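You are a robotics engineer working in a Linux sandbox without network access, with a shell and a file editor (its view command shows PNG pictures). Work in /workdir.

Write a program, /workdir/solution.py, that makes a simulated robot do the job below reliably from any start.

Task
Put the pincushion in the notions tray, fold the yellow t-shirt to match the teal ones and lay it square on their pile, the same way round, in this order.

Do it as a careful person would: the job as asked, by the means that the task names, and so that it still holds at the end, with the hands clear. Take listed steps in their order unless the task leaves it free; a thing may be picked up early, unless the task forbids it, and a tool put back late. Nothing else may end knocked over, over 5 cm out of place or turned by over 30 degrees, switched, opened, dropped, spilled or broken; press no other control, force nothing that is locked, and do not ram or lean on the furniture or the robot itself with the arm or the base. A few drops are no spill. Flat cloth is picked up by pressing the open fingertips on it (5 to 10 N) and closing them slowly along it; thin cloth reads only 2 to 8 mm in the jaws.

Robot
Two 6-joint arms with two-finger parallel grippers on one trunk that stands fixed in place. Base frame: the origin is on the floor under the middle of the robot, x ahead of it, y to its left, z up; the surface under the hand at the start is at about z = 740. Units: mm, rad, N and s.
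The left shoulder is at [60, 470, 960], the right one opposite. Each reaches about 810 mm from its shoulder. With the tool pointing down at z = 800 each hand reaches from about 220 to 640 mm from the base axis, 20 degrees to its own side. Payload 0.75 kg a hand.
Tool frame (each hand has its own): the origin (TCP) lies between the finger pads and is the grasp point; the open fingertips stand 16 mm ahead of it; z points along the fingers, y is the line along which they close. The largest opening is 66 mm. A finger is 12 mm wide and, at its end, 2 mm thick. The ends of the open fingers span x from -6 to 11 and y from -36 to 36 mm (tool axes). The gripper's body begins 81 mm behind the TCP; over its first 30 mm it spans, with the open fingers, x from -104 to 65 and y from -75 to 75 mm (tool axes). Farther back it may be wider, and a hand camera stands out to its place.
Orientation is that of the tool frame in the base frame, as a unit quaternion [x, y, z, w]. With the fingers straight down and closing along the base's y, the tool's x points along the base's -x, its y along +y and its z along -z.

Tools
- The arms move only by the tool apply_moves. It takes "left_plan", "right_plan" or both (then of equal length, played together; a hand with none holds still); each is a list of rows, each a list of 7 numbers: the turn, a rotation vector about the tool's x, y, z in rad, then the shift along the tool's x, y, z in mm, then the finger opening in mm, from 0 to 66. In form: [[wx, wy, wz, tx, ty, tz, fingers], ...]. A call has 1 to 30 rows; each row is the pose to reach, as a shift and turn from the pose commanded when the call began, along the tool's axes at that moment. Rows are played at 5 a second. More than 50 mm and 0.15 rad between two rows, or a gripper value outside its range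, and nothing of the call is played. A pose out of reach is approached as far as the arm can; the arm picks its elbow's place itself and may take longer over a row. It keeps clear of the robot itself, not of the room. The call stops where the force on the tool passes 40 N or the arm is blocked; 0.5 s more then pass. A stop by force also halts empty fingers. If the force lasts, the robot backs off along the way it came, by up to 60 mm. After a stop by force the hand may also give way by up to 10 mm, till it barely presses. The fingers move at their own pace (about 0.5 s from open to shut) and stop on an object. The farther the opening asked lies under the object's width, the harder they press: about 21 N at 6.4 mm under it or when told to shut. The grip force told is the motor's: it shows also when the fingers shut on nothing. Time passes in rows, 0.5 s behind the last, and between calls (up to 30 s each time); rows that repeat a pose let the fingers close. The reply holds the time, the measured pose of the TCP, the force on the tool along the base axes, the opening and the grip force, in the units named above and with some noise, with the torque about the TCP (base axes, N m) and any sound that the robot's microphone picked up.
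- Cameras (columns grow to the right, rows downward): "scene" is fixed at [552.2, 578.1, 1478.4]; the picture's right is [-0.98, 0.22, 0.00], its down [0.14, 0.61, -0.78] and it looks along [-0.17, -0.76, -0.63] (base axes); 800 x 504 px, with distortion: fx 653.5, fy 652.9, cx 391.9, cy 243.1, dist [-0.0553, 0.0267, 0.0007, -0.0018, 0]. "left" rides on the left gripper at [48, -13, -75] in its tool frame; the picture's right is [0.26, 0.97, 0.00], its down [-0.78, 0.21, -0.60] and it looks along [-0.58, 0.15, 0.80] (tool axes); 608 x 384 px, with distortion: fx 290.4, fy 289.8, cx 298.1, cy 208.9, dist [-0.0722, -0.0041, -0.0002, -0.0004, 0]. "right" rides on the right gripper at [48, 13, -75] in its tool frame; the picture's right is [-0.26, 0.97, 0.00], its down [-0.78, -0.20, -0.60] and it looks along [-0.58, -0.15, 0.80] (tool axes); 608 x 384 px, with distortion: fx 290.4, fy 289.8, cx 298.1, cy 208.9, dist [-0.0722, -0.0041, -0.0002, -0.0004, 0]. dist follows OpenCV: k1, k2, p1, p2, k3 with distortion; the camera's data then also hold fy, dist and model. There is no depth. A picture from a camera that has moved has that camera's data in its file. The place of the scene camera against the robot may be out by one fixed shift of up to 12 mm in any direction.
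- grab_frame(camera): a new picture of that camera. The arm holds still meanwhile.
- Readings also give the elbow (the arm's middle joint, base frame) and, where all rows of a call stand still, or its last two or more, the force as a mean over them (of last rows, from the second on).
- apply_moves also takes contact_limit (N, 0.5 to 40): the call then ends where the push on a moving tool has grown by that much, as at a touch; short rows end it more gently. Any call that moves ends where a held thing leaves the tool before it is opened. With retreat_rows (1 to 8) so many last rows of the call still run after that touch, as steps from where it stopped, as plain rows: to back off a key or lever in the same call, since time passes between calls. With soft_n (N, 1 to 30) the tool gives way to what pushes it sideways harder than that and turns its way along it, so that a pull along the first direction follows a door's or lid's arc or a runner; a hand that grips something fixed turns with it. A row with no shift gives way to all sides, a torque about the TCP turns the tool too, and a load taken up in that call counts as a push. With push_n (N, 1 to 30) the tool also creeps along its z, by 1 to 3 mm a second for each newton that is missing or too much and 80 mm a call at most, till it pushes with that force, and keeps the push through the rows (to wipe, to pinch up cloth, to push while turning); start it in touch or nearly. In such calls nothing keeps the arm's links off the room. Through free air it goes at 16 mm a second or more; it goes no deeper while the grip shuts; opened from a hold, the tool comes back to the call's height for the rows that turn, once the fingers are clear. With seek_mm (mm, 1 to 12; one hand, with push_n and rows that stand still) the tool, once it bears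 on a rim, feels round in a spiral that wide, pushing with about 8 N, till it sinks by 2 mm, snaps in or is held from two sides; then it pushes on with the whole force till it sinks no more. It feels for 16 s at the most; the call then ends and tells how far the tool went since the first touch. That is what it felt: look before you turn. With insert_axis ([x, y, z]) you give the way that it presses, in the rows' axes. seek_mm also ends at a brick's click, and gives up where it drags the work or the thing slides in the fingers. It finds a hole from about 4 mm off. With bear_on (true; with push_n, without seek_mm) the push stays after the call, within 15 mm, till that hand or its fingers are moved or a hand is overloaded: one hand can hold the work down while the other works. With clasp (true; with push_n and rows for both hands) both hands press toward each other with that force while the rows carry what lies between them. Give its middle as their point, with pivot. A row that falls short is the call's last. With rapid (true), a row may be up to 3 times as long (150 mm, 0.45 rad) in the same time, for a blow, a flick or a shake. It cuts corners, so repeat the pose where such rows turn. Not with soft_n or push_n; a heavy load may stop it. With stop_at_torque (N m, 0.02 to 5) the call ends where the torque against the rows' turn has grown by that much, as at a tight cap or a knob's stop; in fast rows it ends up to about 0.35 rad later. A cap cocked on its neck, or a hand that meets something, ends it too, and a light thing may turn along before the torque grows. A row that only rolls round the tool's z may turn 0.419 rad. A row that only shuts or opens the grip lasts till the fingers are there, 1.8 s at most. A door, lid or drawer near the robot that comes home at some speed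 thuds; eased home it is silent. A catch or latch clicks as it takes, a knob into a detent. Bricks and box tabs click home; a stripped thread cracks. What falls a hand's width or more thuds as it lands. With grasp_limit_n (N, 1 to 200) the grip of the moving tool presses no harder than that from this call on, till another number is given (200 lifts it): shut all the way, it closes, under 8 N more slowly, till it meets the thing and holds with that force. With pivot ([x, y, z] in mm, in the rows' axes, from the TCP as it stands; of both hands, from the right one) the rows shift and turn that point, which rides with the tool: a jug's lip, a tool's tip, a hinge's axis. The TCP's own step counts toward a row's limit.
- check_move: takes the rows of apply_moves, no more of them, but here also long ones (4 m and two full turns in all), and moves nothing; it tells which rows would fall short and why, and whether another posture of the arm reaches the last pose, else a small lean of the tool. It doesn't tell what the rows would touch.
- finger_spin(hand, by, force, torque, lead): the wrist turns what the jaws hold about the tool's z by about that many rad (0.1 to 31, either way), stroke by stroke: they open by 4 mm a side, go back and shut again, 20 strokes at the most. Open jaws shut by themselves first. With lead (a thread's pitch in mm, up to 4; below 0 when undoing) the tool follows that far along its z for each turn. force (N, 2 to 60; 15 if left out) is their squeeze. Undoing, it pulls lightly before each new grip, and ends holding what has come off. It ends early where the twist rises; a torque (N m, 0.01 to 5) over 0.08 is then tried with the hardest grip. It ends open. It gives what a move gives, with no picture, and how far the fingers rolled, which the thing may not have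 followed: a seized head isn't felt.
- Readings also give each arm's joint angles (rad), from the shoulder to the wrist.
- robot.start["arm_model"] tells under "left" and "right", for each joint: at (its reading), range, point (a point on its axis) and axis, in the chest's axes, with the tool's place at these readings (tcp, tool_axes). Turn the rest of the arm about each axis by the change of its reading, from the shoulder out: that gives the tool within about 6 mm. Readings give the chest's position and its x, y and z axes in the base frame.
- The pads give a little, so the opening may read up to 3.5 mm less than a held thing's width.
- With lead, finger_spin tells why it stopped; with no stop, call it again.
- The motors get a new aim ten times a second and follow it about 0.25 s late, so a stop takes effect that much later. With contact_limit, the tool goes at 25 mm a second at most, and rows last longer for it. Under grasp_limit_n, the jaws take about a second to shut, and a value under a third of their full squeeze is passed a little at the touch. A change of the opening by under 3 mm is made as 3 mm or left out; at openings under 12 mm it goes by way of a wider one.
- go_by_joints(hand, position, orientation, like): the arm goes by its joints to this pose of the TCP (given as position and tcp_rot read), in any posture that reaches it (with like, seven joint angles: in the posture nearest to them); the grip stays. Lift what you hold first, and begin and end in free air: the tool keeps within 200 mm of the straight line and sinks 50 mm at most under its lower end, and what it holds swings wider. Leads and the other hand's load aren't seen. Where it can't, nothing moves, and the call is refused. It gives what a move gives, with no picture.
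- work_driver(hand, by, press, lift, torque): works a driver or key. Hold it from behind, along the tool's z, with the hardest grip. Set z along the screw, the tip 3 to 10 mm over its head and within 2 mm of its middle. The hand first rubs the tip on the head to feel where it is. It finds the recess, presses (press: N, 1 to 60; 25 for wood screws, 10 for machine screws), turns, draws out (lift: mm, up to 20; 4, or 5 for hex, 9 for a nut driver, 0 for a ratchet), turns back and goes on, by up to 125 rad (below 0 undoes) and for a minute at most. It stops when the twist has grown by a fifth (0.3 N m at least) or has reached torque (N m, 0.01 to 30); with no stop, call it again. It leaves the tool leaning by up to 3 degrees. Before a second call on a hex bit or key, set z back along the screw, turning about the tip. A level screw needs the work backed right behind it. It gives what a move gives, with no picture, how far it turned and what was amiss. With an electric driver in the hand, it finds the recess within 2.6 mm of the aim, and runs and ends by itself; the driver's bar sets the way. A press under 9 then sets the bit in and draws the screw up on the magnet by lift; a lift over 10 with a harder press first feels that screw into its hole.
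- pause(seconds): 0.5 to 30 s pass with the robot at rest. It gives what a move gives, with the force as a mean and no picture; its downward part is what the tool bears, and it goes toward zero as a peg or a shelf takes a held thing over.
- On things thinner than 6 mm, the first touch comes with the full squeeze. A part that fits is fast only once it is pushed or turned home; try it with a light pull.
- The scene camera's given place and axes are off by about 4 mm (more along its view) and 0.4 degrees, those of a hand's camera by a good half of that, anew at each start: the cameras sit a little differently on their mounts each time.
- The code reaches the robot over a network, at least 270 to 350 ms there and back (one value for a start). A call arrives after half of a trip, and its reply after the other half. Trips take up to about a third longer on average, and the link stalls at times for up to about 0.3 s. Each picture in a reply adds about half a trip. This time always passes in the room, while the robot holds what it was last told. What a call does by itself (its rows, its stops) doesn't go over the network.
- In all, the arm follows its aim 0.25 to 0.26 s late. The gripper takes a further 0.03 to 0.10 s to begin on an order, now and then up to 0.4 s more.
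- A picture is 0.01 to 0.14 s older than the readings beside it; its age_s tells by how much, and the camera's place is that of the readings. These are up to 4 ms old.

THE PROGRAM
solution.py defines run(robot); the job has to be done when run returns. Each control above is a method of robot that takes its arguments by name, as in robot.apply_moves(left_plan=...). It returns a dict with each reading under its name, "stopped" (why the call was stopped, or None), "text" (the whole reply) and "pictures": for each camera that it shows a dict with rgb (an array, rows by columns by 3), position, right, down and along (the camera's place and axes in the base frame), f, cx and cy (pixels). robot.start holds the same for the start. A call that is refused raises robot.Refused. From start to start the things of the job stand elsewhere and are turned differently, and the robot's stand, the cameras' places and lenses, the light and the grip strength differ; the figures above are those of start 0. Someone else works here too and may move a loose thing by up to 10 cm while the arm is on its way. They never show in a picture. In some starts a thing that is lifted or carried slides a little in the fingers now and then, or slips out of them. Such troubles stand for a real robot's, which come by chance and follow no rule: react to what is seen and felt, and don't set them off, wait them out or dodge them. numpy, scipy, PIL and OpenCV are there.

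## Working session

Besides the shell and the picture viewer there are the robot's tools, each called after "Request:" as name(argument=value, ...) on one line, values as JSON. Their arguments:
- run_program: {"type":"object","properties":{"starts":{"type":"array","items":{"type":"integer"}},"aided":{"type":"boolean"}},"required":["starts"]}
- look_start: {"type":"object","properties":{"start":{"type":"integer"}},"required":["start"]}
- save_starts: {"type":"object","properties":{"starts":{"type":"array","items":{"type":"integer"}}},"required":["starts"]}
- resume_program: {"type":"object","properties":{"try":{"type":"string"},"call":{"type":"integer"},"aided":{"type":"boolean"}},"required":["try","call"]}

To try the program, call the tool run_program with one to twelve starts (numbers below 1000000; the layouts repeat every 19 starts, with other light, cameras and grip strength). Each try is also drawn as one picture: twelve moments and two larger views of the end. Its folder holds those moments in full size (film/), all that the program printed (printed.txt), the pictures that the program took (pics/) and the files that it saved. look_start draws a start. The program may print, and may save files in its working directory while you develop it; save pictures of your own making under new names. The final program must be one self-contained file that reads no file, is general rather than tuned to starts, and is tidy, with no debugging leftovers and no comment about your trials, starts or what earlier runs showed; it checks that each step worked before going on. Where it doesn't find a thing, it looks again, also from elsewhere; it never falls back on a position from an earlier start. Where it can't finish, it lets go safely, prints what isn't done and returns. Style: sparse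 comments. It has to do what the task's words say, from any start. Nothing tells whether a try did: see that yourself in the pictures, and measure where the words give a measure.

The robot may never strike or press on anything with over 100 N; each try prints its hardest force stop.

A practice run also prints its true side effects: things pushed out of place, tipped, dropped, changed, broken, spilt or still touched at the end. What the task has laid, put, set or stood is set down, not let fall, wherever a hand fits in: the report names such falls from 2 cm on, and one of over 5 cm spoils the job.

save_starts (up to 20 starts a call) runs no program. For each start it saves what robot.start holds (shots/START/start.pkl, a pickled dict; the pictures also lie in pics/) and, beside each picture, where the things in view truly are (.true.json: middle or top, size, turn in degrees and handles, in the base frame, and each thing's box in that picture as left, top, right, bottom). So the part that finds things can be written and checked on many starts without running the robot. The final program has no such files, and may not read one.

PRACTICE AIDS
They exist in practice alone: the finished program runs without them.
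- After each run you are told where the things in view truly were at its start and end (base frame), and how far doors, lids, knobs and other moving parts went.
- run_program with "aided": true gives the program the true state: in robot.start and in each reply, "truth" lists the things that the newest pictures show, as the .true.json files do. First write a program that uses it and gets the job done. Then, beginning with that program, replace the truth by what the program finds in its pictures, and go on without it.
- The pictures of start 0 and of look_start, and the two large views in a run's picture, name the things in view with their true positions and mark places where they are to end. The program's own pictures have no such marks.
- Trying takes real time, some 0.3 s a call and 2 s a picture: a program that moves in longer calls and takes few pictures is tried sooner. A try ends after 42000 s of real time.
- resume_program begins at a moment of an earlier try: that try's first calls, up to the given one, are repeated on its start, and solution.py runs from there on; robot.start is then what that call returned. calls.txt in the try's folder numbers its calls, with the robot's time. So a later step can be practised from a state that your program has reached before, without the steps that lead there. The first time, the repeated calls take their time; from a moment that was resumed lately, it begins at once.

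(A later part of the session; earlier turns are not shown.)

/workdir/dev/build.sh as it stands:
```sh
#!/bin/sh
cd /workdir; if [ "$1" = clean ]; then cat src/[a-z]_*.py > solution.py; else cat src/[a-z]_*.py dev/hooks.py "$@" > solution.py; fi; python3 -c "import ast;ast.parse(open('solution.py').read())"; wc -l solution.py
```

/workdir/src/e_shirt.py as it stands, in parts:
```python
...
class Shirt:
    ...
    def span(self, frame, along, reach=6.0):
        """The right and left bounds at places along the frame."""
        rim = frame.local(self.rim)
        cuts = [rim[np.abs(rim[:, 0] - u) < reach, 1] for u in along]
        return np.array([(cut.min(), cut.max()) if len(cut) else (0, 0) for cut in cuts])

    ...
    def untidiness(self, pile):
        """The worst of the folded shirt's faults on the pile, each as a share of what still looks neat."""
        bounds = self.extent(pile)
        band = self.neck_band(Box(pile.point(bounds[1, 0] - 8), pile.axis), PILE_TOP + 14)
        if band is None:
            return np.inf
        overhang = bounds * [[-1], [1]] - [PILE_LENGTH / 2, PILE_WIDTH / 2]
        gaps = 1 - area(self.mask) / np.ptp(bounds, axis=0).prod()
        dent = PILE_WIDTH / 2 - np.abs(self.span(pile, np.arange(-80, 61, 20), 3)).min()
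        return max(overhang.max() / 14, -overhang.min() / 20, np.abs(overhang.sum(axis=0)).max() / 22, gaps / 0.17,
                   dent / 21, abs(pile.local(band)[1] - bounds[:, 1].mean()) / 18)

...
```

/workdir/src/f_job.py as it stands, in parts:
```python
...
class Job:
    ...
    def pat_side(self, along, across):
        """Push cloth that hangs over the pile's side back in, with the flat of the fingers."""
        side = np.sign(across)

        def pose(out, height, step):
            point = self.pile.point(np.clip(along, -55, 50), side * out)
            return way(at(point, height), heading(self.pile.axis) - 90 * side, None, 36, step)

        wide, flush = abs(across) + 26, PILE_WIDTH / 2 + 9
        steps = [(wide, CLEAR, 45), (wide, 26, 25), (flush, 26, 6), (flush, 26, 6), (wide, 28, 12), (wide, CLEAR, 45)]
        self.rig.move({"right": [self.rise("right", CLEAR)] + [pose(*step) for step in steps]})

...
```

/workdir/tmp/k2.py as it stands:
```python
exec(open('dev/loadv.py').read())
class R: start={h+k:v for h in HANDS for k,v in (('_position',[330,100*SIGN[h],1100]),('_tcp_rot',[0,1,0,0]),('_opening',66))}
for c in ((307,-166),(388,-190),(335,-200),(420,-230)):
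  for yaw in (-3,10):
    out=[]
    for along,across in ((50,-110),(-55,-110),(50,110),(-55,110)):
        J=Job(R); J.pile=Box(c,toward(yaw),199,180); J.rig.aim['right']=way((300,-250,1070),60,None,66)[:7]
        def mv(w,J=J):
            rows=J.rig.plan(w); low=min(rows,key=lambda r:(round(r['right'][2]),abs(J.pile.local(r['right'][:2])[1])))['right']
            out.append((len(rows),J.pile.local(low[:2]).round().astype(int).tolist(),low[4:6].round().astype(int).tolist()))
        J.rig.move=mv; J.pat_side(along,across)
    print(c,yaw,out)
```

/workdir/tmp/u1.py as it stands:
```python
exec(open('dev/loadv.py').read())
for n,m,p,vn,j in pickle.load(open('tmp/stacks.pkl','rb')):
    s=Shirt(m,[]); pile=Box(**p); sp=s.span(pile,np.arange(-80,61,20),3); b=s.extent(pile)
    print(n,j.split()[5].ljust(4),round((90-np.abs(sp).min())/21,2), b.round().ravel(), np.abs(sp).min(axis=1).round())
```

Request:
run_program(starts=[212,213,214,215,216,217,218,219,221,222,225,230], aided=true)

```text
start 212: the program ran to its end; ended at 434 s after 179 calls; force stops 0; side effects: none; picture: runs/036_start212/film.png
truly, at the start (base frame, mm): pincushion middle [307.0, 95.0, 756.0], turned -28.0 degrees; notions tray top [553.0, -401.0, 745.0], turned -57.0 degrees; yellow t-shirt middle [359.0, -178.0, 770.0], its own corners (two of the hem, then the upper outer ends) [[305.0, -195.0, 741.0], [316.0, -132.0, 741.0], [339.0, -82.0, 741.0], [404.0, -194.0, 741.0]], the middle of its top edge [346.0, -126.0, 773.0], 21% lying open; notions tray middle [553.0, -401.0, 751.0], turned -57.0 degrees; binding reel middle [593.0, -435.0, 753.0], turned -72.0 degrees; folded teal t-shirt middle [324.0, -542.0, 770.0], turned -81.0 degrees; folded teal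 t-shirt middle [320.0, -546.0, 750.0], turned -83.0 degrees; fabric bolt middle [750.0, -551.0, 794.0], turned -90.0 degrees
truly, at the end (base frame, mm): pincushion middle [527.0, -390.0, 761.0], turned -85.0 degrees; notions tray top [553.0, -401.0, 745.0], turned -57.0 degrees; yellow t-shirt middle [310.0, -554.0, 792.0], its own corners (two of the hem, then the upper outer ends) [[400.0, -445.0, 777.0], [392.0, -629.0, 772.0], [339.0, -556.0, 790.0], [339.0, -572.0, 793.0]], the middle of its top edge [416.0, -551.0, 782.0], 32% lying open; ball of yarn middle [660.0, 410.0, 1149.0], turned 6.0 degrees
Done: the pincushion is in the tray, and the yellow t-shirt is folded on the pile.
wall 1512 t 433.8

start 213: the program ran to its end; ended at 739 s after 291 calls; force stops 0; side effects: none; picture: runs/036_start213/film.png
truly, at the start (base frame, mm): pincushion middle [285.0, 117.0, 756.0], turned 53.0 degrees; notions tray top [616.0, -370.0, 745.0], turned -72.0 degrees; yellow t-shirt middle [424.0, -6.0, 770.0], its own corners (two of the hem, then the upper outer ends) [[381.0, -44.0, 741.0], [366.0, 19.0, 741.0], [367.0, 74.0, 741.0], [472.0, -3.0, 741.0]], the middle of its top edge [391.0, 36.0, 772.0], 21% lying open; folded teal t-shirt middle [398.0, -421.0, 770.0], turned -82.0 degrees; folded teal t-shirt middle [393.0, -425.0, 750.0], turned -85.0 degrees
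truly, at the end (base frame, mm): pincushion middle [599.0, -359.0, 761.0], turned -5.0 degrees; notions tray top [616.0, -370.0, 745.0], turned -72.0 degrees; yellow t-shirt middle [384.0, -417.0, 799.0], its own corners (two of the hem, then the upper outer ends) [[466.0, -359.0, 787.0], [463.0, -433.0, 792.0], [402.0, -421.0, 808.0], [437.0, -418.0, 812.0]], the middle of its top edge [482.0, -412.0, 782.0], 27% lying open; folded teal t-shirt middle [394.0, -422.0, 770.0], turned -86.0 degrees; folded teal t-shirt middle [392.0, -416.0, 750.0], turned -85.0 degrees
Done: the pincushion is in the tray, and the yellow t-shirt is folded on the pile.
wall 2793 t 738.9

start 214: the program ran to its end; ended at 331 s after 138 calls; force stops 0; side effects: none; picture: runs/036_start214/film.png
truly, at the start (base frame, mm): pincushion middle [235.0, 51.0, 756.0], turned -92.0 degrees; notions tray top [555.0, -327.0, 745.0], turned -76.0 degrees; yellow t-shirt middle [377.0, -43.0, 770.0], its own corners (two of the hem, then the upper outer ends) [[320.0, -48.0, 741.0], [345.0, 11.0, 741.0], [378.0, 55.0, 741.0], [417.0, -69.0, 741.0]], the middle of its top edge [376.0, 10.0, 772.0], 22% lying open; folded teal t-shirt middle [332.0, -437.0, 770.0], turned -96.0 degrees; folded teal t-shirt middle [325.0, -443.0, 750.0], turned -98.0 degrees; notions tray middle [555.0, -327.0, 751.0], turned -76.0 degrees
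truly, at the end (base frame, mm): pincushion middle [538.0, -312.0, 761.0], turned -85.0 degrees; notions tray top [556.0, -327.0, 745.0], turned -76.0 degrees; yellow t-shirt middle [332.0, -433.0, 798.0], its own corners (two of the hem, then the upper outer ends) [[406.0, -376.0, 782.0], [393.0, -471.0, 787.0], [367.0, -449.0, 805.0], [373.0, -462.0, 812.0]], the middle of its top edge [438.0, -452.0, 782.0], 29% lying open; folded teal t-shirt middle [345.0, -434.0, 770.0], turned -97.0 degrees; folded teal t-shirt middle [344.0, -432.0, 750.0], turned -97.0 degrees
Done: the pincushion is in the tray, and the yellow t-shirt is folded on the pile.
wall 1227 t 330.4

start 215: the program ran to its end; ended at 431 s after 179 calls; force stops 0; side effects: none; picture: runs/036_start215/film.png
truly, at the start (base frame, mm): pincushion middle [270.0, 206.0, 756.0], turned -138.0 degrees; notions tray top [606.0, -446.0, 745.0], turned -126.0 degrees; yellow t-shirt middle [382.0, -97.0, 770.0], its own corners (two of the hem, then the upper outer ends) [[332.0, -123.0, 741.0], [332.0, -59.0, 741.0], [346.0, -6.0, 741.0], [429.0, -105.0, 741.0]], the middle of its top edge [361.0, -48.0, 772.0], 22% lying open; folded teal t-shirt middle [363.0, -457.0, 770.0], turned -76.0 degrees; folded teal t-shirt middle [359.0, -461.0, 750.0], turned -79.0 degrees; notions tray middle [606.0, -446.0, 751.0], turned -126.0 degrees; binding reel middle [589.0, -495.0, 753.0], turned -141.0 degrees
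truly, at the end (base frame, mm): pincushion middle [629.0, -418.0, 761.0], turned 152.0 degrees; notions tray top [606.0, -446.0, 745.0], turned -126.0 degrees; yellow t-shirt middle [352.0, -453.0, 797.0], its own corners (two of the hem, then the upper outer ends) [[418.0, -362.0, 783.0], [427.0, -468.0, 791.0], [392.0, -435.0, 791.0], [381.0, -453.0, 806.0]], the middle of its top edge [455.0, -435.0, 782.0], 29% lying open; folded teal t-shirt middle [363.0, -455.0, 770.0], turned -77.0 degrees; folded teal t-shirt middle [362.0, -448.0, 750.0], turned -78.0 degrees
Done: the pincushion is in the tray, and the yellow t-shirt is folded on the pile.
wall 1313 t 431.1

start 216: the program ran to its end; ended at 327 s after 138 calls; force stops 0; side effects: none; picture: runs/036_start216/film.png
truly, at the start (base frame, mm): pincushion middle [243.0, 20.0, 756.0], turned -25.0 degrees; notions tray top [563.0, -353.0, 745.0], turned -53.0 degrees; yellow t-shirt middle [401.0, -94.0, 770.0], its own corners (two of the hem, then the upper outer ends) [[344.0, -88.0, 741.0], [379.0, -35.0, 741.0], [421.0, 1.0, 741.0], [435.0, -127.0, 741.0]], the middle of its top edge [409.0, -42.0, 772.0], 22% lying open; folded teal t-shirt middle [302.0, -362.0, 770.0], turned -78.0 degrees; folded teal t-shirt middle [298.0, -367.0, 750.0], turned -80.0 degrees; notions tray middle [563.0, -353.0, 751.0], turned -53.0 degrees; binding reel middle [605.0, -384.0, 753.0], turned -68.0 degrees; fabric bolt middle [750.0, -551.0, 794.0], turned -90.0 degrees
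truly, at the end (base frame, mm): pincushion middle [538.0, -347.0, 761.0], turned -21.0 degrees; notions tray top [563.0, -353.0, 745.0], turned -53.0 degrees; yellow t-shirt middle [291.0, -366.0, 796.0], its own corners (two of the hem, then the upper outer ends) [[381.0, -287.0, 785.0], [374.0, -394.0, 791.0], [323.0, -337.0, 789.0], [316.0, -396.0, 800.0]], the middle of its top edge [388.0, -350.0, 783.0], 28% lying open; folded teal t-shirt middle [304.0, -363.0, 770.0], turned -79.0 degrees; folded teal t-shirt middle [300.0, -359.0, 750.0], turned -80.0 degrees; ball of yarn middle [660.0, 410.0, 1149.0], turned 6.0 degrees
Done: the pincushion is in the tray, and the yellow t-shirt is folded on the pile.
wall 1218 t 327.0

start 217: the program ran to its end; ended at 404 s after 171 calls; force stops 0; side effects: none; picture: runs/036_start217/film.png
truly, at the start (base frame, mm): pincushion middle [327.0, 175.0, 756.0], turned -85.0 degrees; notions tray top [648.0, -386.0, 745.0], turned -126.0 degrees; yellow t-shirt middle [441.0, -43.0, 770.0], its own corners (two of the hem, then the upper outer ends) [[385.0, -55.0, 741.0], [403.0, 7.0, 741.0], [431.0, 54.0, 741.0], [483.0, -65.0, 741.0]], the middle of its top edge [433.0, 9.0, 773.0], 22% lying open; folded teal t-shirt middle [425.0, -396.0, 770.0], turned -92.0 degrees; folded teal t-shirt middle [419.0, -403.0, 750.0], turned -95.0 degrees; notions tray middle [648.0, -386.0, 751.0], turned -126.0 degrees; binding reel middle [631.0, -435.0, 753.0], turned -141.0 degrees
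truly, at the end (base frame, mm): pincushion middle [665.0, -360.0, 761.0], turned -153.0 degrees; notions tray top [648.0, -385.0, 745.0], turned -126.0 degrees; yellow t-shirt middle [411.0, -396.0, 799.0], its own corners (two of the hem, then the upper outer ends) [[458.0, -371.0, 784.0], [464.0, -441.0, 786.0], [437.0, -406.0, 805.0], [470.0, -409.0, 793.0]], the middle of its top edge [513.0, -421.0, 782.0], 29% lying open; folded teal t-shirt middle [420.0, -396.0, 770.0], turned -96.0 degrees; folded teal t-shirt middle [414.0, -394.0, 750.0], turned -95.0 degrees
Done: the pincushion is in the tray, and the yellow t-shirt is folded on the pile.
wall 1426 t 404.1

start 218: the program ran to its end; ended at 375 s after 157 calls; force stops 0; side effects: none; picture: runs/036_start218/film.png
truly, at the start (base frame, mm): pincushion middle [258.0, 177.0, 756.0], turned 13.0 degrees; notions tray top [617.0, -445.0, 745.0], turned -96.0 degrees; yellow t-shirt middle [476.0, -86.0, 770.0], its own corners (two of the hem, then the upper outer ends) [[424.0, -109.0, 741.0], [429.0, -45.0, 741.0], [448.0, 7.0, 741.0], [522.0, -99.0, 741.0]], the middle of its top edge [459.0, -36.0, 772.0], 21% lying open; folded teal t-shirt middle [391.0, -417.0, 770.0], turned -67.0 degrees; folded teal t-shirt middle [387.0, -422.0, 750.0], turned -70.0 degrees
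truly, at the end (base frame, mm): pincushion middle [623.0, -415.0, 761.0], turned -85.0 degrees; yellow t-shirt middle [382.0, -414.0, 797.0], its own corners (two of the hem, then the upper outer ends) [[434.0, -379.0, 803.0], [481.0, -452.0, 790.0], [407.0, -403.0, 792.0], [409.0, -400.0, 800.0]], the middle of its top edge [468.0, -384.0, 782.0], 28% lying open; folded teal t-shirt middle [390.0, -415.0, 770.0], turned -69.0 degrees; folded teal t-shirt middle [388.0, -409.0, 750.0], turned -70.0 degrees
Done: the pincushion is in the tray, and the yellow t-shirt is folded on the pile.
wall 1435 t 374.4

start 219: the program ran to its end; ended at 375 s after 161 calls; force stops 0; side effects: none; picture: runs/036_start219/film.png
truly, at the start (base frame, mm): pincushion middle [362.0, 216.0, 756.0], turned -34.0 degrees; notions tray top [574.0, -351.0, 745.0], turned -75.0 degrees; yellow t-shirt middle [442.0, -6.0, 770.0], its own corners (two of the hem, then the upper outer ends) [[385.0, -7.0, 741.0], [414.0, 50.0, 741.0], [451.0, 91.0, 741.0], [480.0, -35.0, 741.0]], the middle of its top edge [445.0, 47.0, 772.0], 21% lying open; folded teal t-shirt middle [354.0, -443.0, 770.0], turned -100.0 degrees; folded teal t-shirt middle [346.0, -450.0, 750.0], turned -102.0 degrees
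truly, at the end (base frame, mm): pincushion middle [554.0, -346.0, 761.0], turned -108.0 degrees; notions tray top [574.0, -350.0, 745.0], turned -75.0 degrees; yellow t-shirt middle [350.0, -430.0, 797.0], its own corners (two of the hem, then the upper outer ends) [[434.0, -408.0, 797.0], [420.0, -503.0, 785.0], [386.0, -419.0, 785.0], [397.0, -453.0, 807.0]], the middle of its top edge [447.0, -455.0, 782.0], 29% lying open; folded teal t-shirt middle [357.0, -439.0, 770.0], turned -102.0 degrees; folded teal t-shirt middle [353.0, -435.0, 750.0], turned -102.0 degrees
Done: the pincushion is in the tray, and the yellow t-shirt is folded on the pile.
wall 1249 t 374.6

start 221: the program ran to its end; ended at 617 s after 248 calls; force stops 0; side effects: none; picture: runs/036_start221/film.png
truly, at the start (base frame, mm): pincushion middle [347.0, 258.0, 756.0], turned -101.0 degrees; notions tray top [554.0, -243.0, 745.0], turned -84.0 degrees; yellow t-shirt middle [494.0, 44.0, 770.0], its own corners (two of the hem, then the upper outer ends) [[443.0, 18.0, 741.0], [444.0, 82.0, 741.0], [459.0, 135.0, 741.0], [541.0, 35.0, 741.0]], the middle of its top edge [473.0, 93.0, 773.0], 22% lying open; folded teal t-shirt middle [343.0, -369.0, 770.0], turned -91.0 degrees; notions tray middle [554.0, -243.0, 751.0], turned -84.0 degrees; folded teal t-shirt middle [337.0, -376.0, 750.0], turned -94.0 degrees; binding reel middle [574.0, -291.0, 753.0], turned -99.0 degrees
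truly, at the end (base frame, mm): pincushion middle [540.0, -241.0, 761.0], turned -169.0 degrees; notions tray top [554.0, -248.0, 745.0], turned -85.0 degrees; yellow t-shirt middle [331.0, -365.0, 797.0], its own corners (two of the hem, then the upper outer ends) [[420.0, -337.0, 792.0], [405.0, -432.0, 785.0], [358.0, -383.0, 799.0], [369.0, -396.0, 803.0]], the middle of its top edge [433.0, -371.0, 782.0], 28% lying open; folded teal t-shirt middle [343.0, -367.0, 770.0], turned -94.0 degrees; folded teal t-shirt middle [339.0, -366.0, 750.0], turned -94.0 degrees
Done: the pincushion is in the tray, and the yellow t-shirt is folded on the pile.
wall 2207 t 617.2

start 222: the program ran to its end; ended at 415 s after 179 calls; force stops 0; side effects: none; picture: runs/036_start222/film.png
truly, at the start (base frame, mm): pincushion middle [247.0, 214.0, 756.0], turned -125.0 degrees; notions tray top [550.0, -396.0, 745.0], turned -63.0 degrees; yellow t-shirt middle [394.0, 4.0, 770.0], its own corners (two of the hem, then the upper outer ends) [[348.0, -29.0, 741.0], [339.0, 34.0, 741.0], [345.0, 89.0, 741.0], [442.0, 3.0, 741.0]], the middle of its top edge [365.0, 49.0, 772.0], 21% lying open; folded teal t-shirt middle [316.0, -424.0, 770.0], turned -89.0 degrees; notions tray middle [550.0, -396.0, 751.0], turned -63.0 degrees; folded teal t-shirt middle [312.0, -431.0, 750.0], turned -91.0 degrees; binding reel middle [587.0, -434.0, 753.0], turned -78.0 degrees; fabric bolt middle [750.0, -451.0, 794.0], turned -90.0 degrees; fabric bolt middle [750.0, -459.0, 758.0], turned -93.0 degrees
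truly, at the end (base frame, mm): pincushion middle [534.0, -373.0, 761.0], turned 172.0 degrees; notions tray top [550.0, -396.0, 745.0], turned -63.0 degrees; yellow t-shirt middle [291.0, -423.0, 799.0], its own corners (two of the hem, then the upper outer ends) [[364.0, -385.0, 782.0], [315.0, -454.0, 791.0], [334.0, -450.0, 793.0], [337.0, -433.0, 802.0]], the middle of its top edge [401.0, -432.0, 782.0], 29% lying open; folded teal t-shirt middle [312.0, -421.0, 770.0], turned -94.0 degrees; folded teal t-shirt middle [311.0, -419.0, 750.0], turned -93.0 degrees
Done: the pincushion is in the tray, and the yellow t-shirt is folded on the pile.
wall 1328 t 414.8

start 225: the program ran to its end; ended at 375 s after 163 calls; force stops 0; side effects: none; picture: runs/036_start225/film.png
truly, at the start (base frame, mm): pincushion middle [369.0, 205.0, 756.0], turned 86.0 degrees; notions tray top [587.0, -269.0, 745.0], turned -72.0 degrees; yellow t-shirt middle [373.0, 45.0, 770.0], its own corners (two of the hem, then the upper outer ends) [[315.0, 43.0, 741.0], [343.0, 101.0, 741.0], [379.0, 142.0, 741.0], [411.0, 17.0, 741.0]], the middle of its top edge [374.0, 98.0, 772.0], 21% lying open; folded teal t-shirt middle [338.0, -443.0, 770.0], turned -76.0 degrees; notions tray middle [587.0, -269.0, 751.0], turned -72.0 degrees; folded teal t-shirt middle [334.0, -447.0, 750.0], turned -79.0 degrees
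truly, at the end (base frame, mm): pincushion middle [580.0, -247.0, 761.0], turned 17.0 degrees; notions tray top [588.0, -272.0, 745.0], turned -73.0 degrees; yellow t-shirt middle [326.0, -446.0, 795.0], its own corners (two of the hem, then the upper outer ends) [[406.0, -381.0, 789.0], [415.0, -487.0, 791.0], [370.0, -439.0, 795.0], [362.0, -440.0, 788.0]], the middle of its top edge [414.0, -427.0, 783.0], 28% lying open; folded teal t-shirt middle [334.0, -442.0, 770.0], turned -79.0 degrees; folded teal t-shirt middle [331.0, -438.0, 750.0], turned -79.0 degrees
Done: the pincushion is in the tray, and the yellow t-shirt is folded on the pile.
wall 1290 t 375.0

start 230: the program ran to its end; ended at 331 s after 140 calls; force stops 0; side effects: none; picture: runs/036_start230/film.png
truly, at the start (base frame, mm): pincushion middle [290.0, 159.0, 756.0], turned 124.0 degrees; notions tray top [538.0, -276.0, 745.0], turned -96.0 degrees; yellow t-shirt middle [355.0, -55.0, 770.0], its own corners (two of the hem, then the upper outer ends) [[298.0, -60.0, 741.0], [323.0, -1.0, 741.0], [357.0, 43.0, 741.0], [395.0, -81.0, 741.0]], the middle of its top edge [354.0, -2.0, 773.0], 22% lying open; folded teal t-shirt middle [327.0, -316.0, 770.0], turned -75.0 degrees; folded teal t-shirt middle [323.0, -320.0, 750.0], turned -78.0 degrees; notions tray middle [538.0, -276.0, 751.0], turned -96.0 degrees; binding reel middle [548.0, -327.0, 753.0], turned -111.0 degrees
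truly, at the end (base frame, mm): pincushion middle [520.0, -276.0, 761.0], turned 77.0 degrees; notions tray top [537.0, -276.0, 745.0], turned -96.0 degrees; yellow t-shirt middle [311.0, -320.0, 795.0], its own corners (two of the hem, then the upper outer ends) [[364.0, -264.0, 791.0], [401.0, -357.0, 786.0], [349.0, -352.0, 795.0], [364.0, -307.0, 787.0]], the middle of its top edge [413.0, -305.0, 782.0], 29% lying open; folded teal t-shirt middle [323.0, -320.0, 770.0], turned -77.0 degrees; folded teal t-shirt middle [322.0, -315.0, 750.0], turned -78.0 degrees
Done: the pincushion is in the tray, and the yellow t-shirt is folded on the pile.
wall 1198 t 330.7
```

```bash
cd /workdir; for d in runs/036_*; do echo == ${d#*start}; grep -E '^(STACK|PAT|  GAP|SEARCHED)' $d/log.txt | sed -E 's/STACK stack v[0-9]+ c[0-9]+ //; s/ own .*//; s/  */ /g' | cut -c1-170; done; python3 - <<'E'
import glob,cv2,numpy as np
ims=[]
for d in sorted(glob.glob('/workdir/runs/036_*')):
    for f in sorted(glob.glob(d+'/k*.png')):
        im=cv2.resize(cv2.imread(f),(200,200),interpolation=cv2.INTER_AREA); cv2.putText(im,d[-3:]+' '+f.split('/')[-1][1:3],(3,12),0,.45,(0,120,0),1); ims.append(im)
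while len(ims)%7: ims.append(0*ims[0])
cv2.imwrite('/workdir/tmp/b.png',np.vstack([np.hstack(ims[i:i+7]) for i in range(0,len(ims),7)]))
E
```

```text
== 212
untidy 1.55 ext [ -96. -111. 114. 103.] gaps 0.16 est [ 3. -9.] 1 corners [[90, 104], [-83, 73], [-92, -90], [63, -115]] neck [ 98. -14.] top 816.0
PAT 32 -111
untidy 1.36 ext [ -96. -107. 114. 103.] gaps 0.16 est [ 3. -9.] 1 corners [[90, 104], [-83, 73], [-85, -100], [63, -110]] neck [ 98. -14.] top 816.0
PAT 32 -107
untidy 1.36 ext [ -96. -107. 114. 103.] gaps 0.16 est [ 3. -9.] 1 corners [[90, 104], [-83, 73], [-85, -100], [63, -109]] neck [ 98. -14.] top 816.0
PAT 32 -107
untidy 1.45 ext [ -96. -107. 114. 105.] gaps 0.17 est [ 3. -9.] 1 corners [[90, 104], [-83, 73], [-85, -100], [62, -108]] neck [ 98. -14.] top 816.0
untidy 1.64 ext [-107. -113. 107. 95.] gaps 0.18 est [ 5. -3.] 4 corners [[59, -112], [91, 98], [-83, 72], [-90, -100]] neck [ 98. -18.] top 816.0
== 213
untidy 0.68 ext [-96. -87. 97. 99.] gaps 0.11 est [-2. 1.] -1 corners [[78, -79], [68, 100], [-100, 79], [-82, -83]] neck [86. 5.] top 830.0
PAT 37 99
untidy 0.62 ext [-96. -87. 99. 96.] gaps 0.11 est [-2. 1.] -1 corners [[78, -80], [75, 91], [-99, 79], [-82, -83]] neck [87. 3.] top 830.0
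untidy 0.82 ext [-99. -92. 95. 94.] gaps 0.1 est [ 3. -1.] 4 corners [[80, -80], [73, 91], [-100, 76], [-80, -85]] neck [88. 4.] top 830.0
== 214
untidy 0.55 ext [-100. -93. 106. 89.] gaps 0.09 est [ 3. -3.] -1 corners [[87, 74], [-88, 79], [-97, -78], [82, -88]] neck [94. -7.] top 825.0
untidy 1.77 ext [-87. -95. 123. 94.] gaps 0.16 est [-10. -3.] 2 corners [[87, 75], [-87, 79], [-97, -78], [82, -89]] neck [95. -7.] top 825.0
== 215
untidy 1.0 ext [-96. -90. 102. 104.] gaps 0.12 est [-6. 1.] -1 corners [[74, 100], [-83, 83], [-95, -73], [74, -91]] neck [93. 1.] top 825.0
PAT 44 104
untidy 0.67 ext [-96. -88. 102. 98.] gaps 0.09 est [-6. 1.] -1 corners [[86, 82], [-83, 83], [-95, -73], [74, -91]] neck [94. 0.] top 825.0
PAT -8 98
untidy 0.76 ext [-96. -90. 102. 98.] gaps 0.11 est [-6. 1.] -1 corners [[86, 82], [-82, 83], [-95, -73], [74, -91]] neck [94. 0.] top 825.0
PAT 36 98
untidy 0.67 ext [-96. -90. 102. 96.] gaps 0.1 est [-6. 1.] -1 corners [[76, 95], [-82, 83], [-95, -73], [74, -91]] neck [94. 0.] top 825.0
untidy 0.87 ext [-97. -90. 105. 95.] gaps 0.11 est [-5. 3.] 1 corners [[74, -93], [74, 96], [-82, 81], [-95, -75]] neck [94. -1.] top 825.0
== 216
untidy 0.65 ext [-97. -96. 101. 88.] gaps 0.11 est [-6. -1.] -1 corners [[92, 72], [-91, 78], [-96, -80], [59, -93]] neck [86. -3.] top 823.0
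untidy 0.77 ext [-97. -94. 105. 86.] gaps 0.13 est [-9. -2.] 2 corners [[58, -94], [91, 72], [-91, 77], [-97, -81]] neck [85. -3.] top 823.0
== 217
untidy 0.78 ext [-96. -92. 109. 97.] gaps 0.13 est [-10. -2.] 1 corners [[91, -73], [74, 99], [-92, 74], [-91, -87]] neck [ 95. -14.] top 831.0
untidy 0.87 ext [-102. -92. 105. 92.] gaps 0.11 est [-4. -4.] 3 corners [[90, -75], [75, 98], [-90, 75], [-92, -86]] neck [ 95. -15.] top 832.0
== 218
untidy 1.33 ext [-96. -96. 100. 88.] gaps 0.1 est [-2. -1.] -1 corners [[88, 81], [-88, 89], [-93, -63], [80, -89]] neck [83. 1.] top 825.0
untidy 0.75 ext [-96. -90. 103. 92.] gaps 0.12 est [-2. -4.] 1 corners [[82, -89], [89, 83], [-89, 88], [-92, -63]] neck [84. 1.] top 825.0
== 219
untidy 0.92 ext [-96. -92. 101. 103.] gaps 0.11 est [ 0. -2.] 0 corners [[75, -86], [76, 100], [-92, 81], [-92, -68]] neck [88. 6.] top 822.0
PAT 46 103
untidy 0.78 ext [-96. -92. 106. 96.] gaps 0.11 est [ 0. -2.] 0 corners [[74, -87], [77, 92], [-91, 81], [-92, -69]] neck [91. 3.] top 822.0
untidy 0.97 ext [-95. -87. 110. 97.] gaps 0.11 est [-1. -1.] 2 corners [[76, 93], [-92, 81], [-92, -70], [76, -86]] neck [91. 3.] top 823.0
== 221
untidy 0.56 ext [-97. -93. 103. 89.] gaps 0.08 est [-8. -1.] 0 corners [[87, 76], [-89, 86], [-102, -85], [64, -99]] neck [91. 2.] top 822.0
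untidy 0.8 ext [-100. -96. 105. 95.] gaps 0.14 est [-9. -4.] 3 corners [[85, 76], [-91, 84], [-101, -86], [65, -99]] neck [90. 2.] top 822.0
== 222
 GAP 24
 GAP 25
 GAP 24
 GAP 25
untidy 1.06 ext [-101. -101. 93. 95.] gaps 0.12 est [-7. -5.] 0 corners [[89, -55], [56, 95], [-105, 80], [-93, -85]] neck [88. -4.] top 829.0
PAT 19 -101
untidy 1.11 ext [-101. -99. 93. 95.] gaps 0.12 est [-7. -5.] 0 corners [[89, -55], [56, 95], [-105, 80], [-93, -85]] neck [88. -4.] top 829.0
PAT 21 -99
untidy 1.0 ext [-101. -99. 95. 95.] gaps 0.13 est [-7. -5.] 0 corners [[89, -55], [56, 95], [-105, 80], [-93, -85]] neck [88. -4.] top 829.0
PAT 19 -99
untidy 1.06 ext [-101. -97. 95. 95.] gaps 0.12 est [-7. -5.] 0 corners [[89, -55], [56, 95], [-105, 80], [-93, -85]] neck [88. -4.] top 829.0
untidy 0.8 ext [-104. -101. 92. 91.] gaps 0.12 est [-4. -4.] 4 corners [[64, 87], [-106, 78], [-92, -88], [90, -55]] neck [90. -5.] top 829.0
== 225
untidy 0.59 ext [-97. -98. 97. 92.] gaps 0.1 est [ 0. -2.] 0 corners [[72, -95], [80, 83], [-89, 84], [-91, -81]] neck [82. 0.] top 820.0
PAT 39 -98
untidy 0.58 ext [-97. -96. 97. 92.] gaps 0.1 est [ 0. -2.] 0 corners [[72, -92], [80, 83], [-89, 84], [-91, -81]] neck [81. 1.] top 820.0
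untidy 0.74 ext [ -98. -100. 97. 89.] gaps 0.12 est [ 3. -3.] 2 corners [[78, -85], [79, 82], [-89, 83], [-91, -81]] neck [81. -1.] top 820.0
== 230
untidy 0.58 ext [-102. -89. 106. 95.] gaps 0.1 est [-9. 0.] -2 corners [[84, 78], [-95, 85], [-92, -77], [72, -89]] neck [91. -6.] top 817.0
untidy 0.72 ext [-108. -90. 103. 93.] gaps 0.12 est [-4. 4.] 1 corners [[72, -87], [83, 78], [-96, 86], [-92, -77]] neck [91. -6.] top 817.0
```

View /workdir/tmp/b.png

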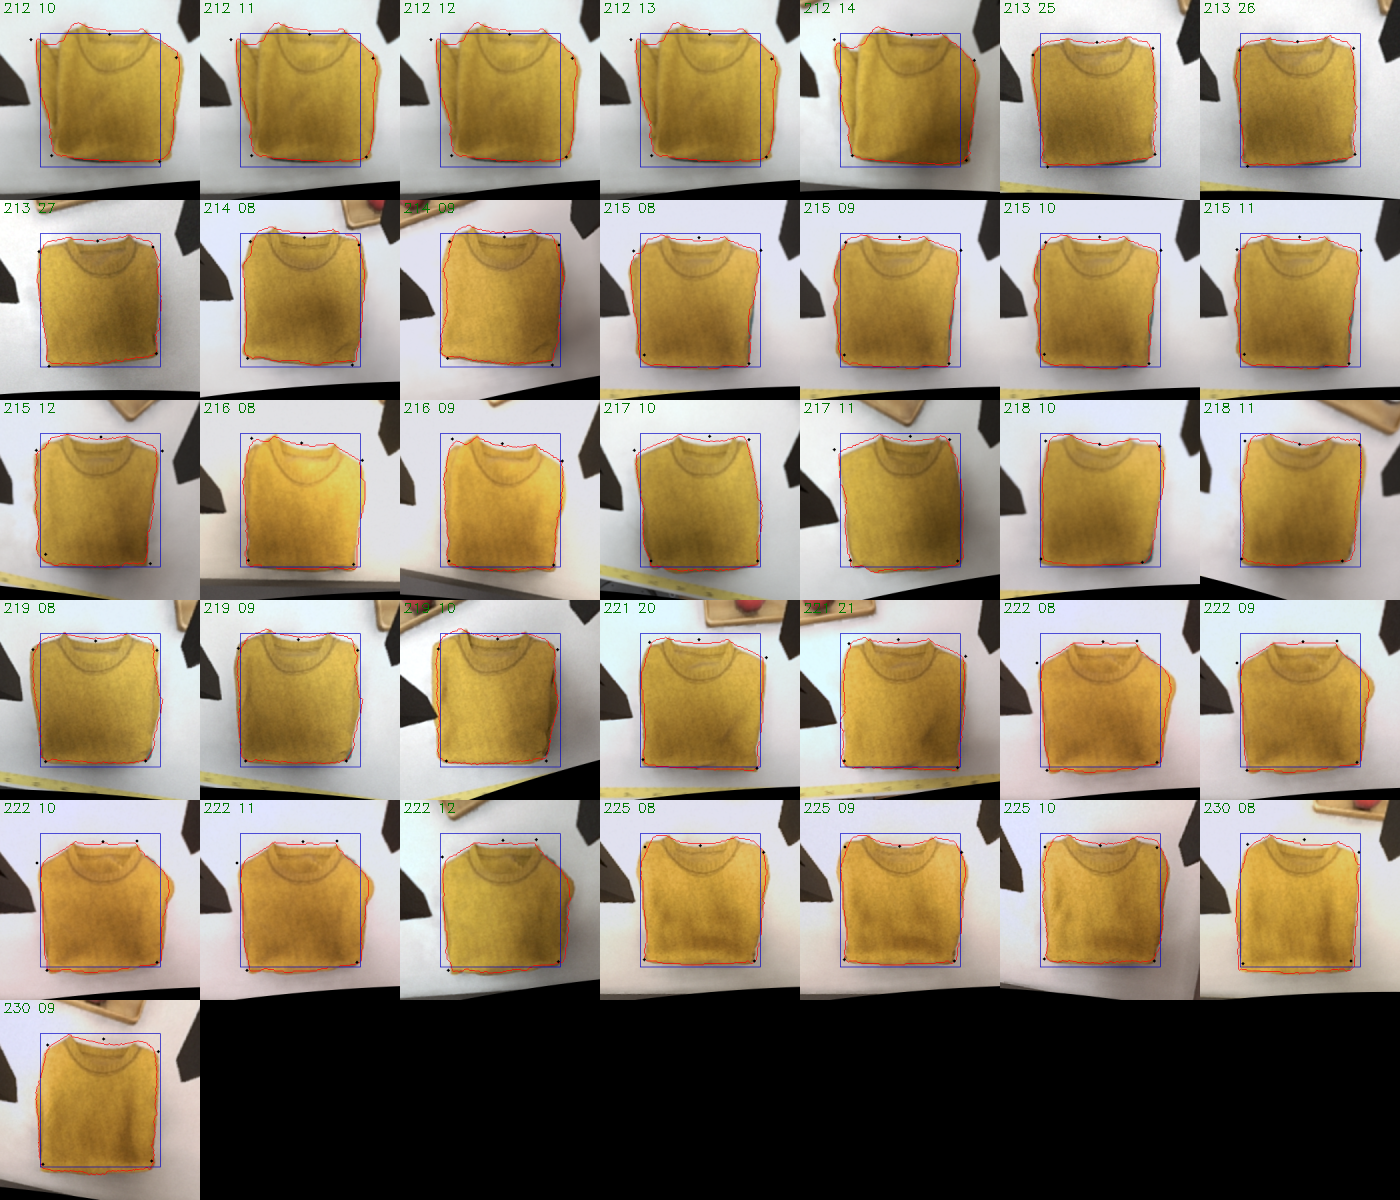

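```bash
cd /workdir && python3 - <<'E'
def sub(f,a,b):
    s=open(f).read(); assert s.count(a)==1,(f,a,s.count(a)); open(f,'w').write(s.replace(a,b))
j='src/f_job.py'; e='src/e_shirt.py'
sub(j,"- 90 * side, None, 36, step)","- 90 * side, None, 26, step)")
sub(j,"PILE_WIDTH / 2 + 9\n","PILE_WIDTH / 2 + 4\n")
sub(e,"self.span(pile, np.arange(-80, 61, 20), 3)","self.span(pile, np.arange(-74, 59, 12), 3)")
E
sed -i 's/np.arange(-80,61,20)/np.arange(-74,59,12)/' tmp/u1.py; dev/build.sh clean; python3 tmp/u1.py | awk '$3>0.8{print $1,$2,$3}'; python3 tmp/k2.py | head -2; rm -rf tmp/src_037; cp -r src tmp/src_037; grep -n -i -E 'log\(|pickle|truth|DEV' solution.py | head
```

```text
1414 solution.py
031_116 1.23 1.14
031_119 0.73 1.14
031_125 0.68 1.14
034_135 1.21 0.95
034_135 1.06 1.05
034_137 1.05 1.16
034_149 0.91 0.9
(307, -166) -3 [(26, [50, -94], [0, 0]), (27, [-55, -94], [-9, -11]), (44, [50, 94], [0, 0]), (44, [-55, 94], [-3, -6])]
(307, -166) 10 [(27, [50, -94], [0, 0]), (27, [-55, -94], [0, 0]), (42, [50, 94], [0, 0]), (45, [-48, 88], [-12, -25])]
515:        shade = np.log(rgb[..., 1] + 0.05)
737:            shade = np.log(rgb[..., 1] + 0.05)
```

```bash
cd /workdir && sed -i 's/np.arange(-74, 59, 12), 3/np.arange(-76, 58, 19), 3/' src/e_shirt.py && dev/build.sh clean && rm -rf tmp/src_037 && cp -r src tmp/src_037 && grep -n "dent" solution.py
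```

```text
1414 solution.py
776:        dent = PILE_WIDTH / 2 - np.abs(self.span(pile, np.arange(-76, 58, 19), 3)).min()
778:                   dent / 21, abs(pile.local(band)[1] - bounds[:, 1].mean()) / 18)
```

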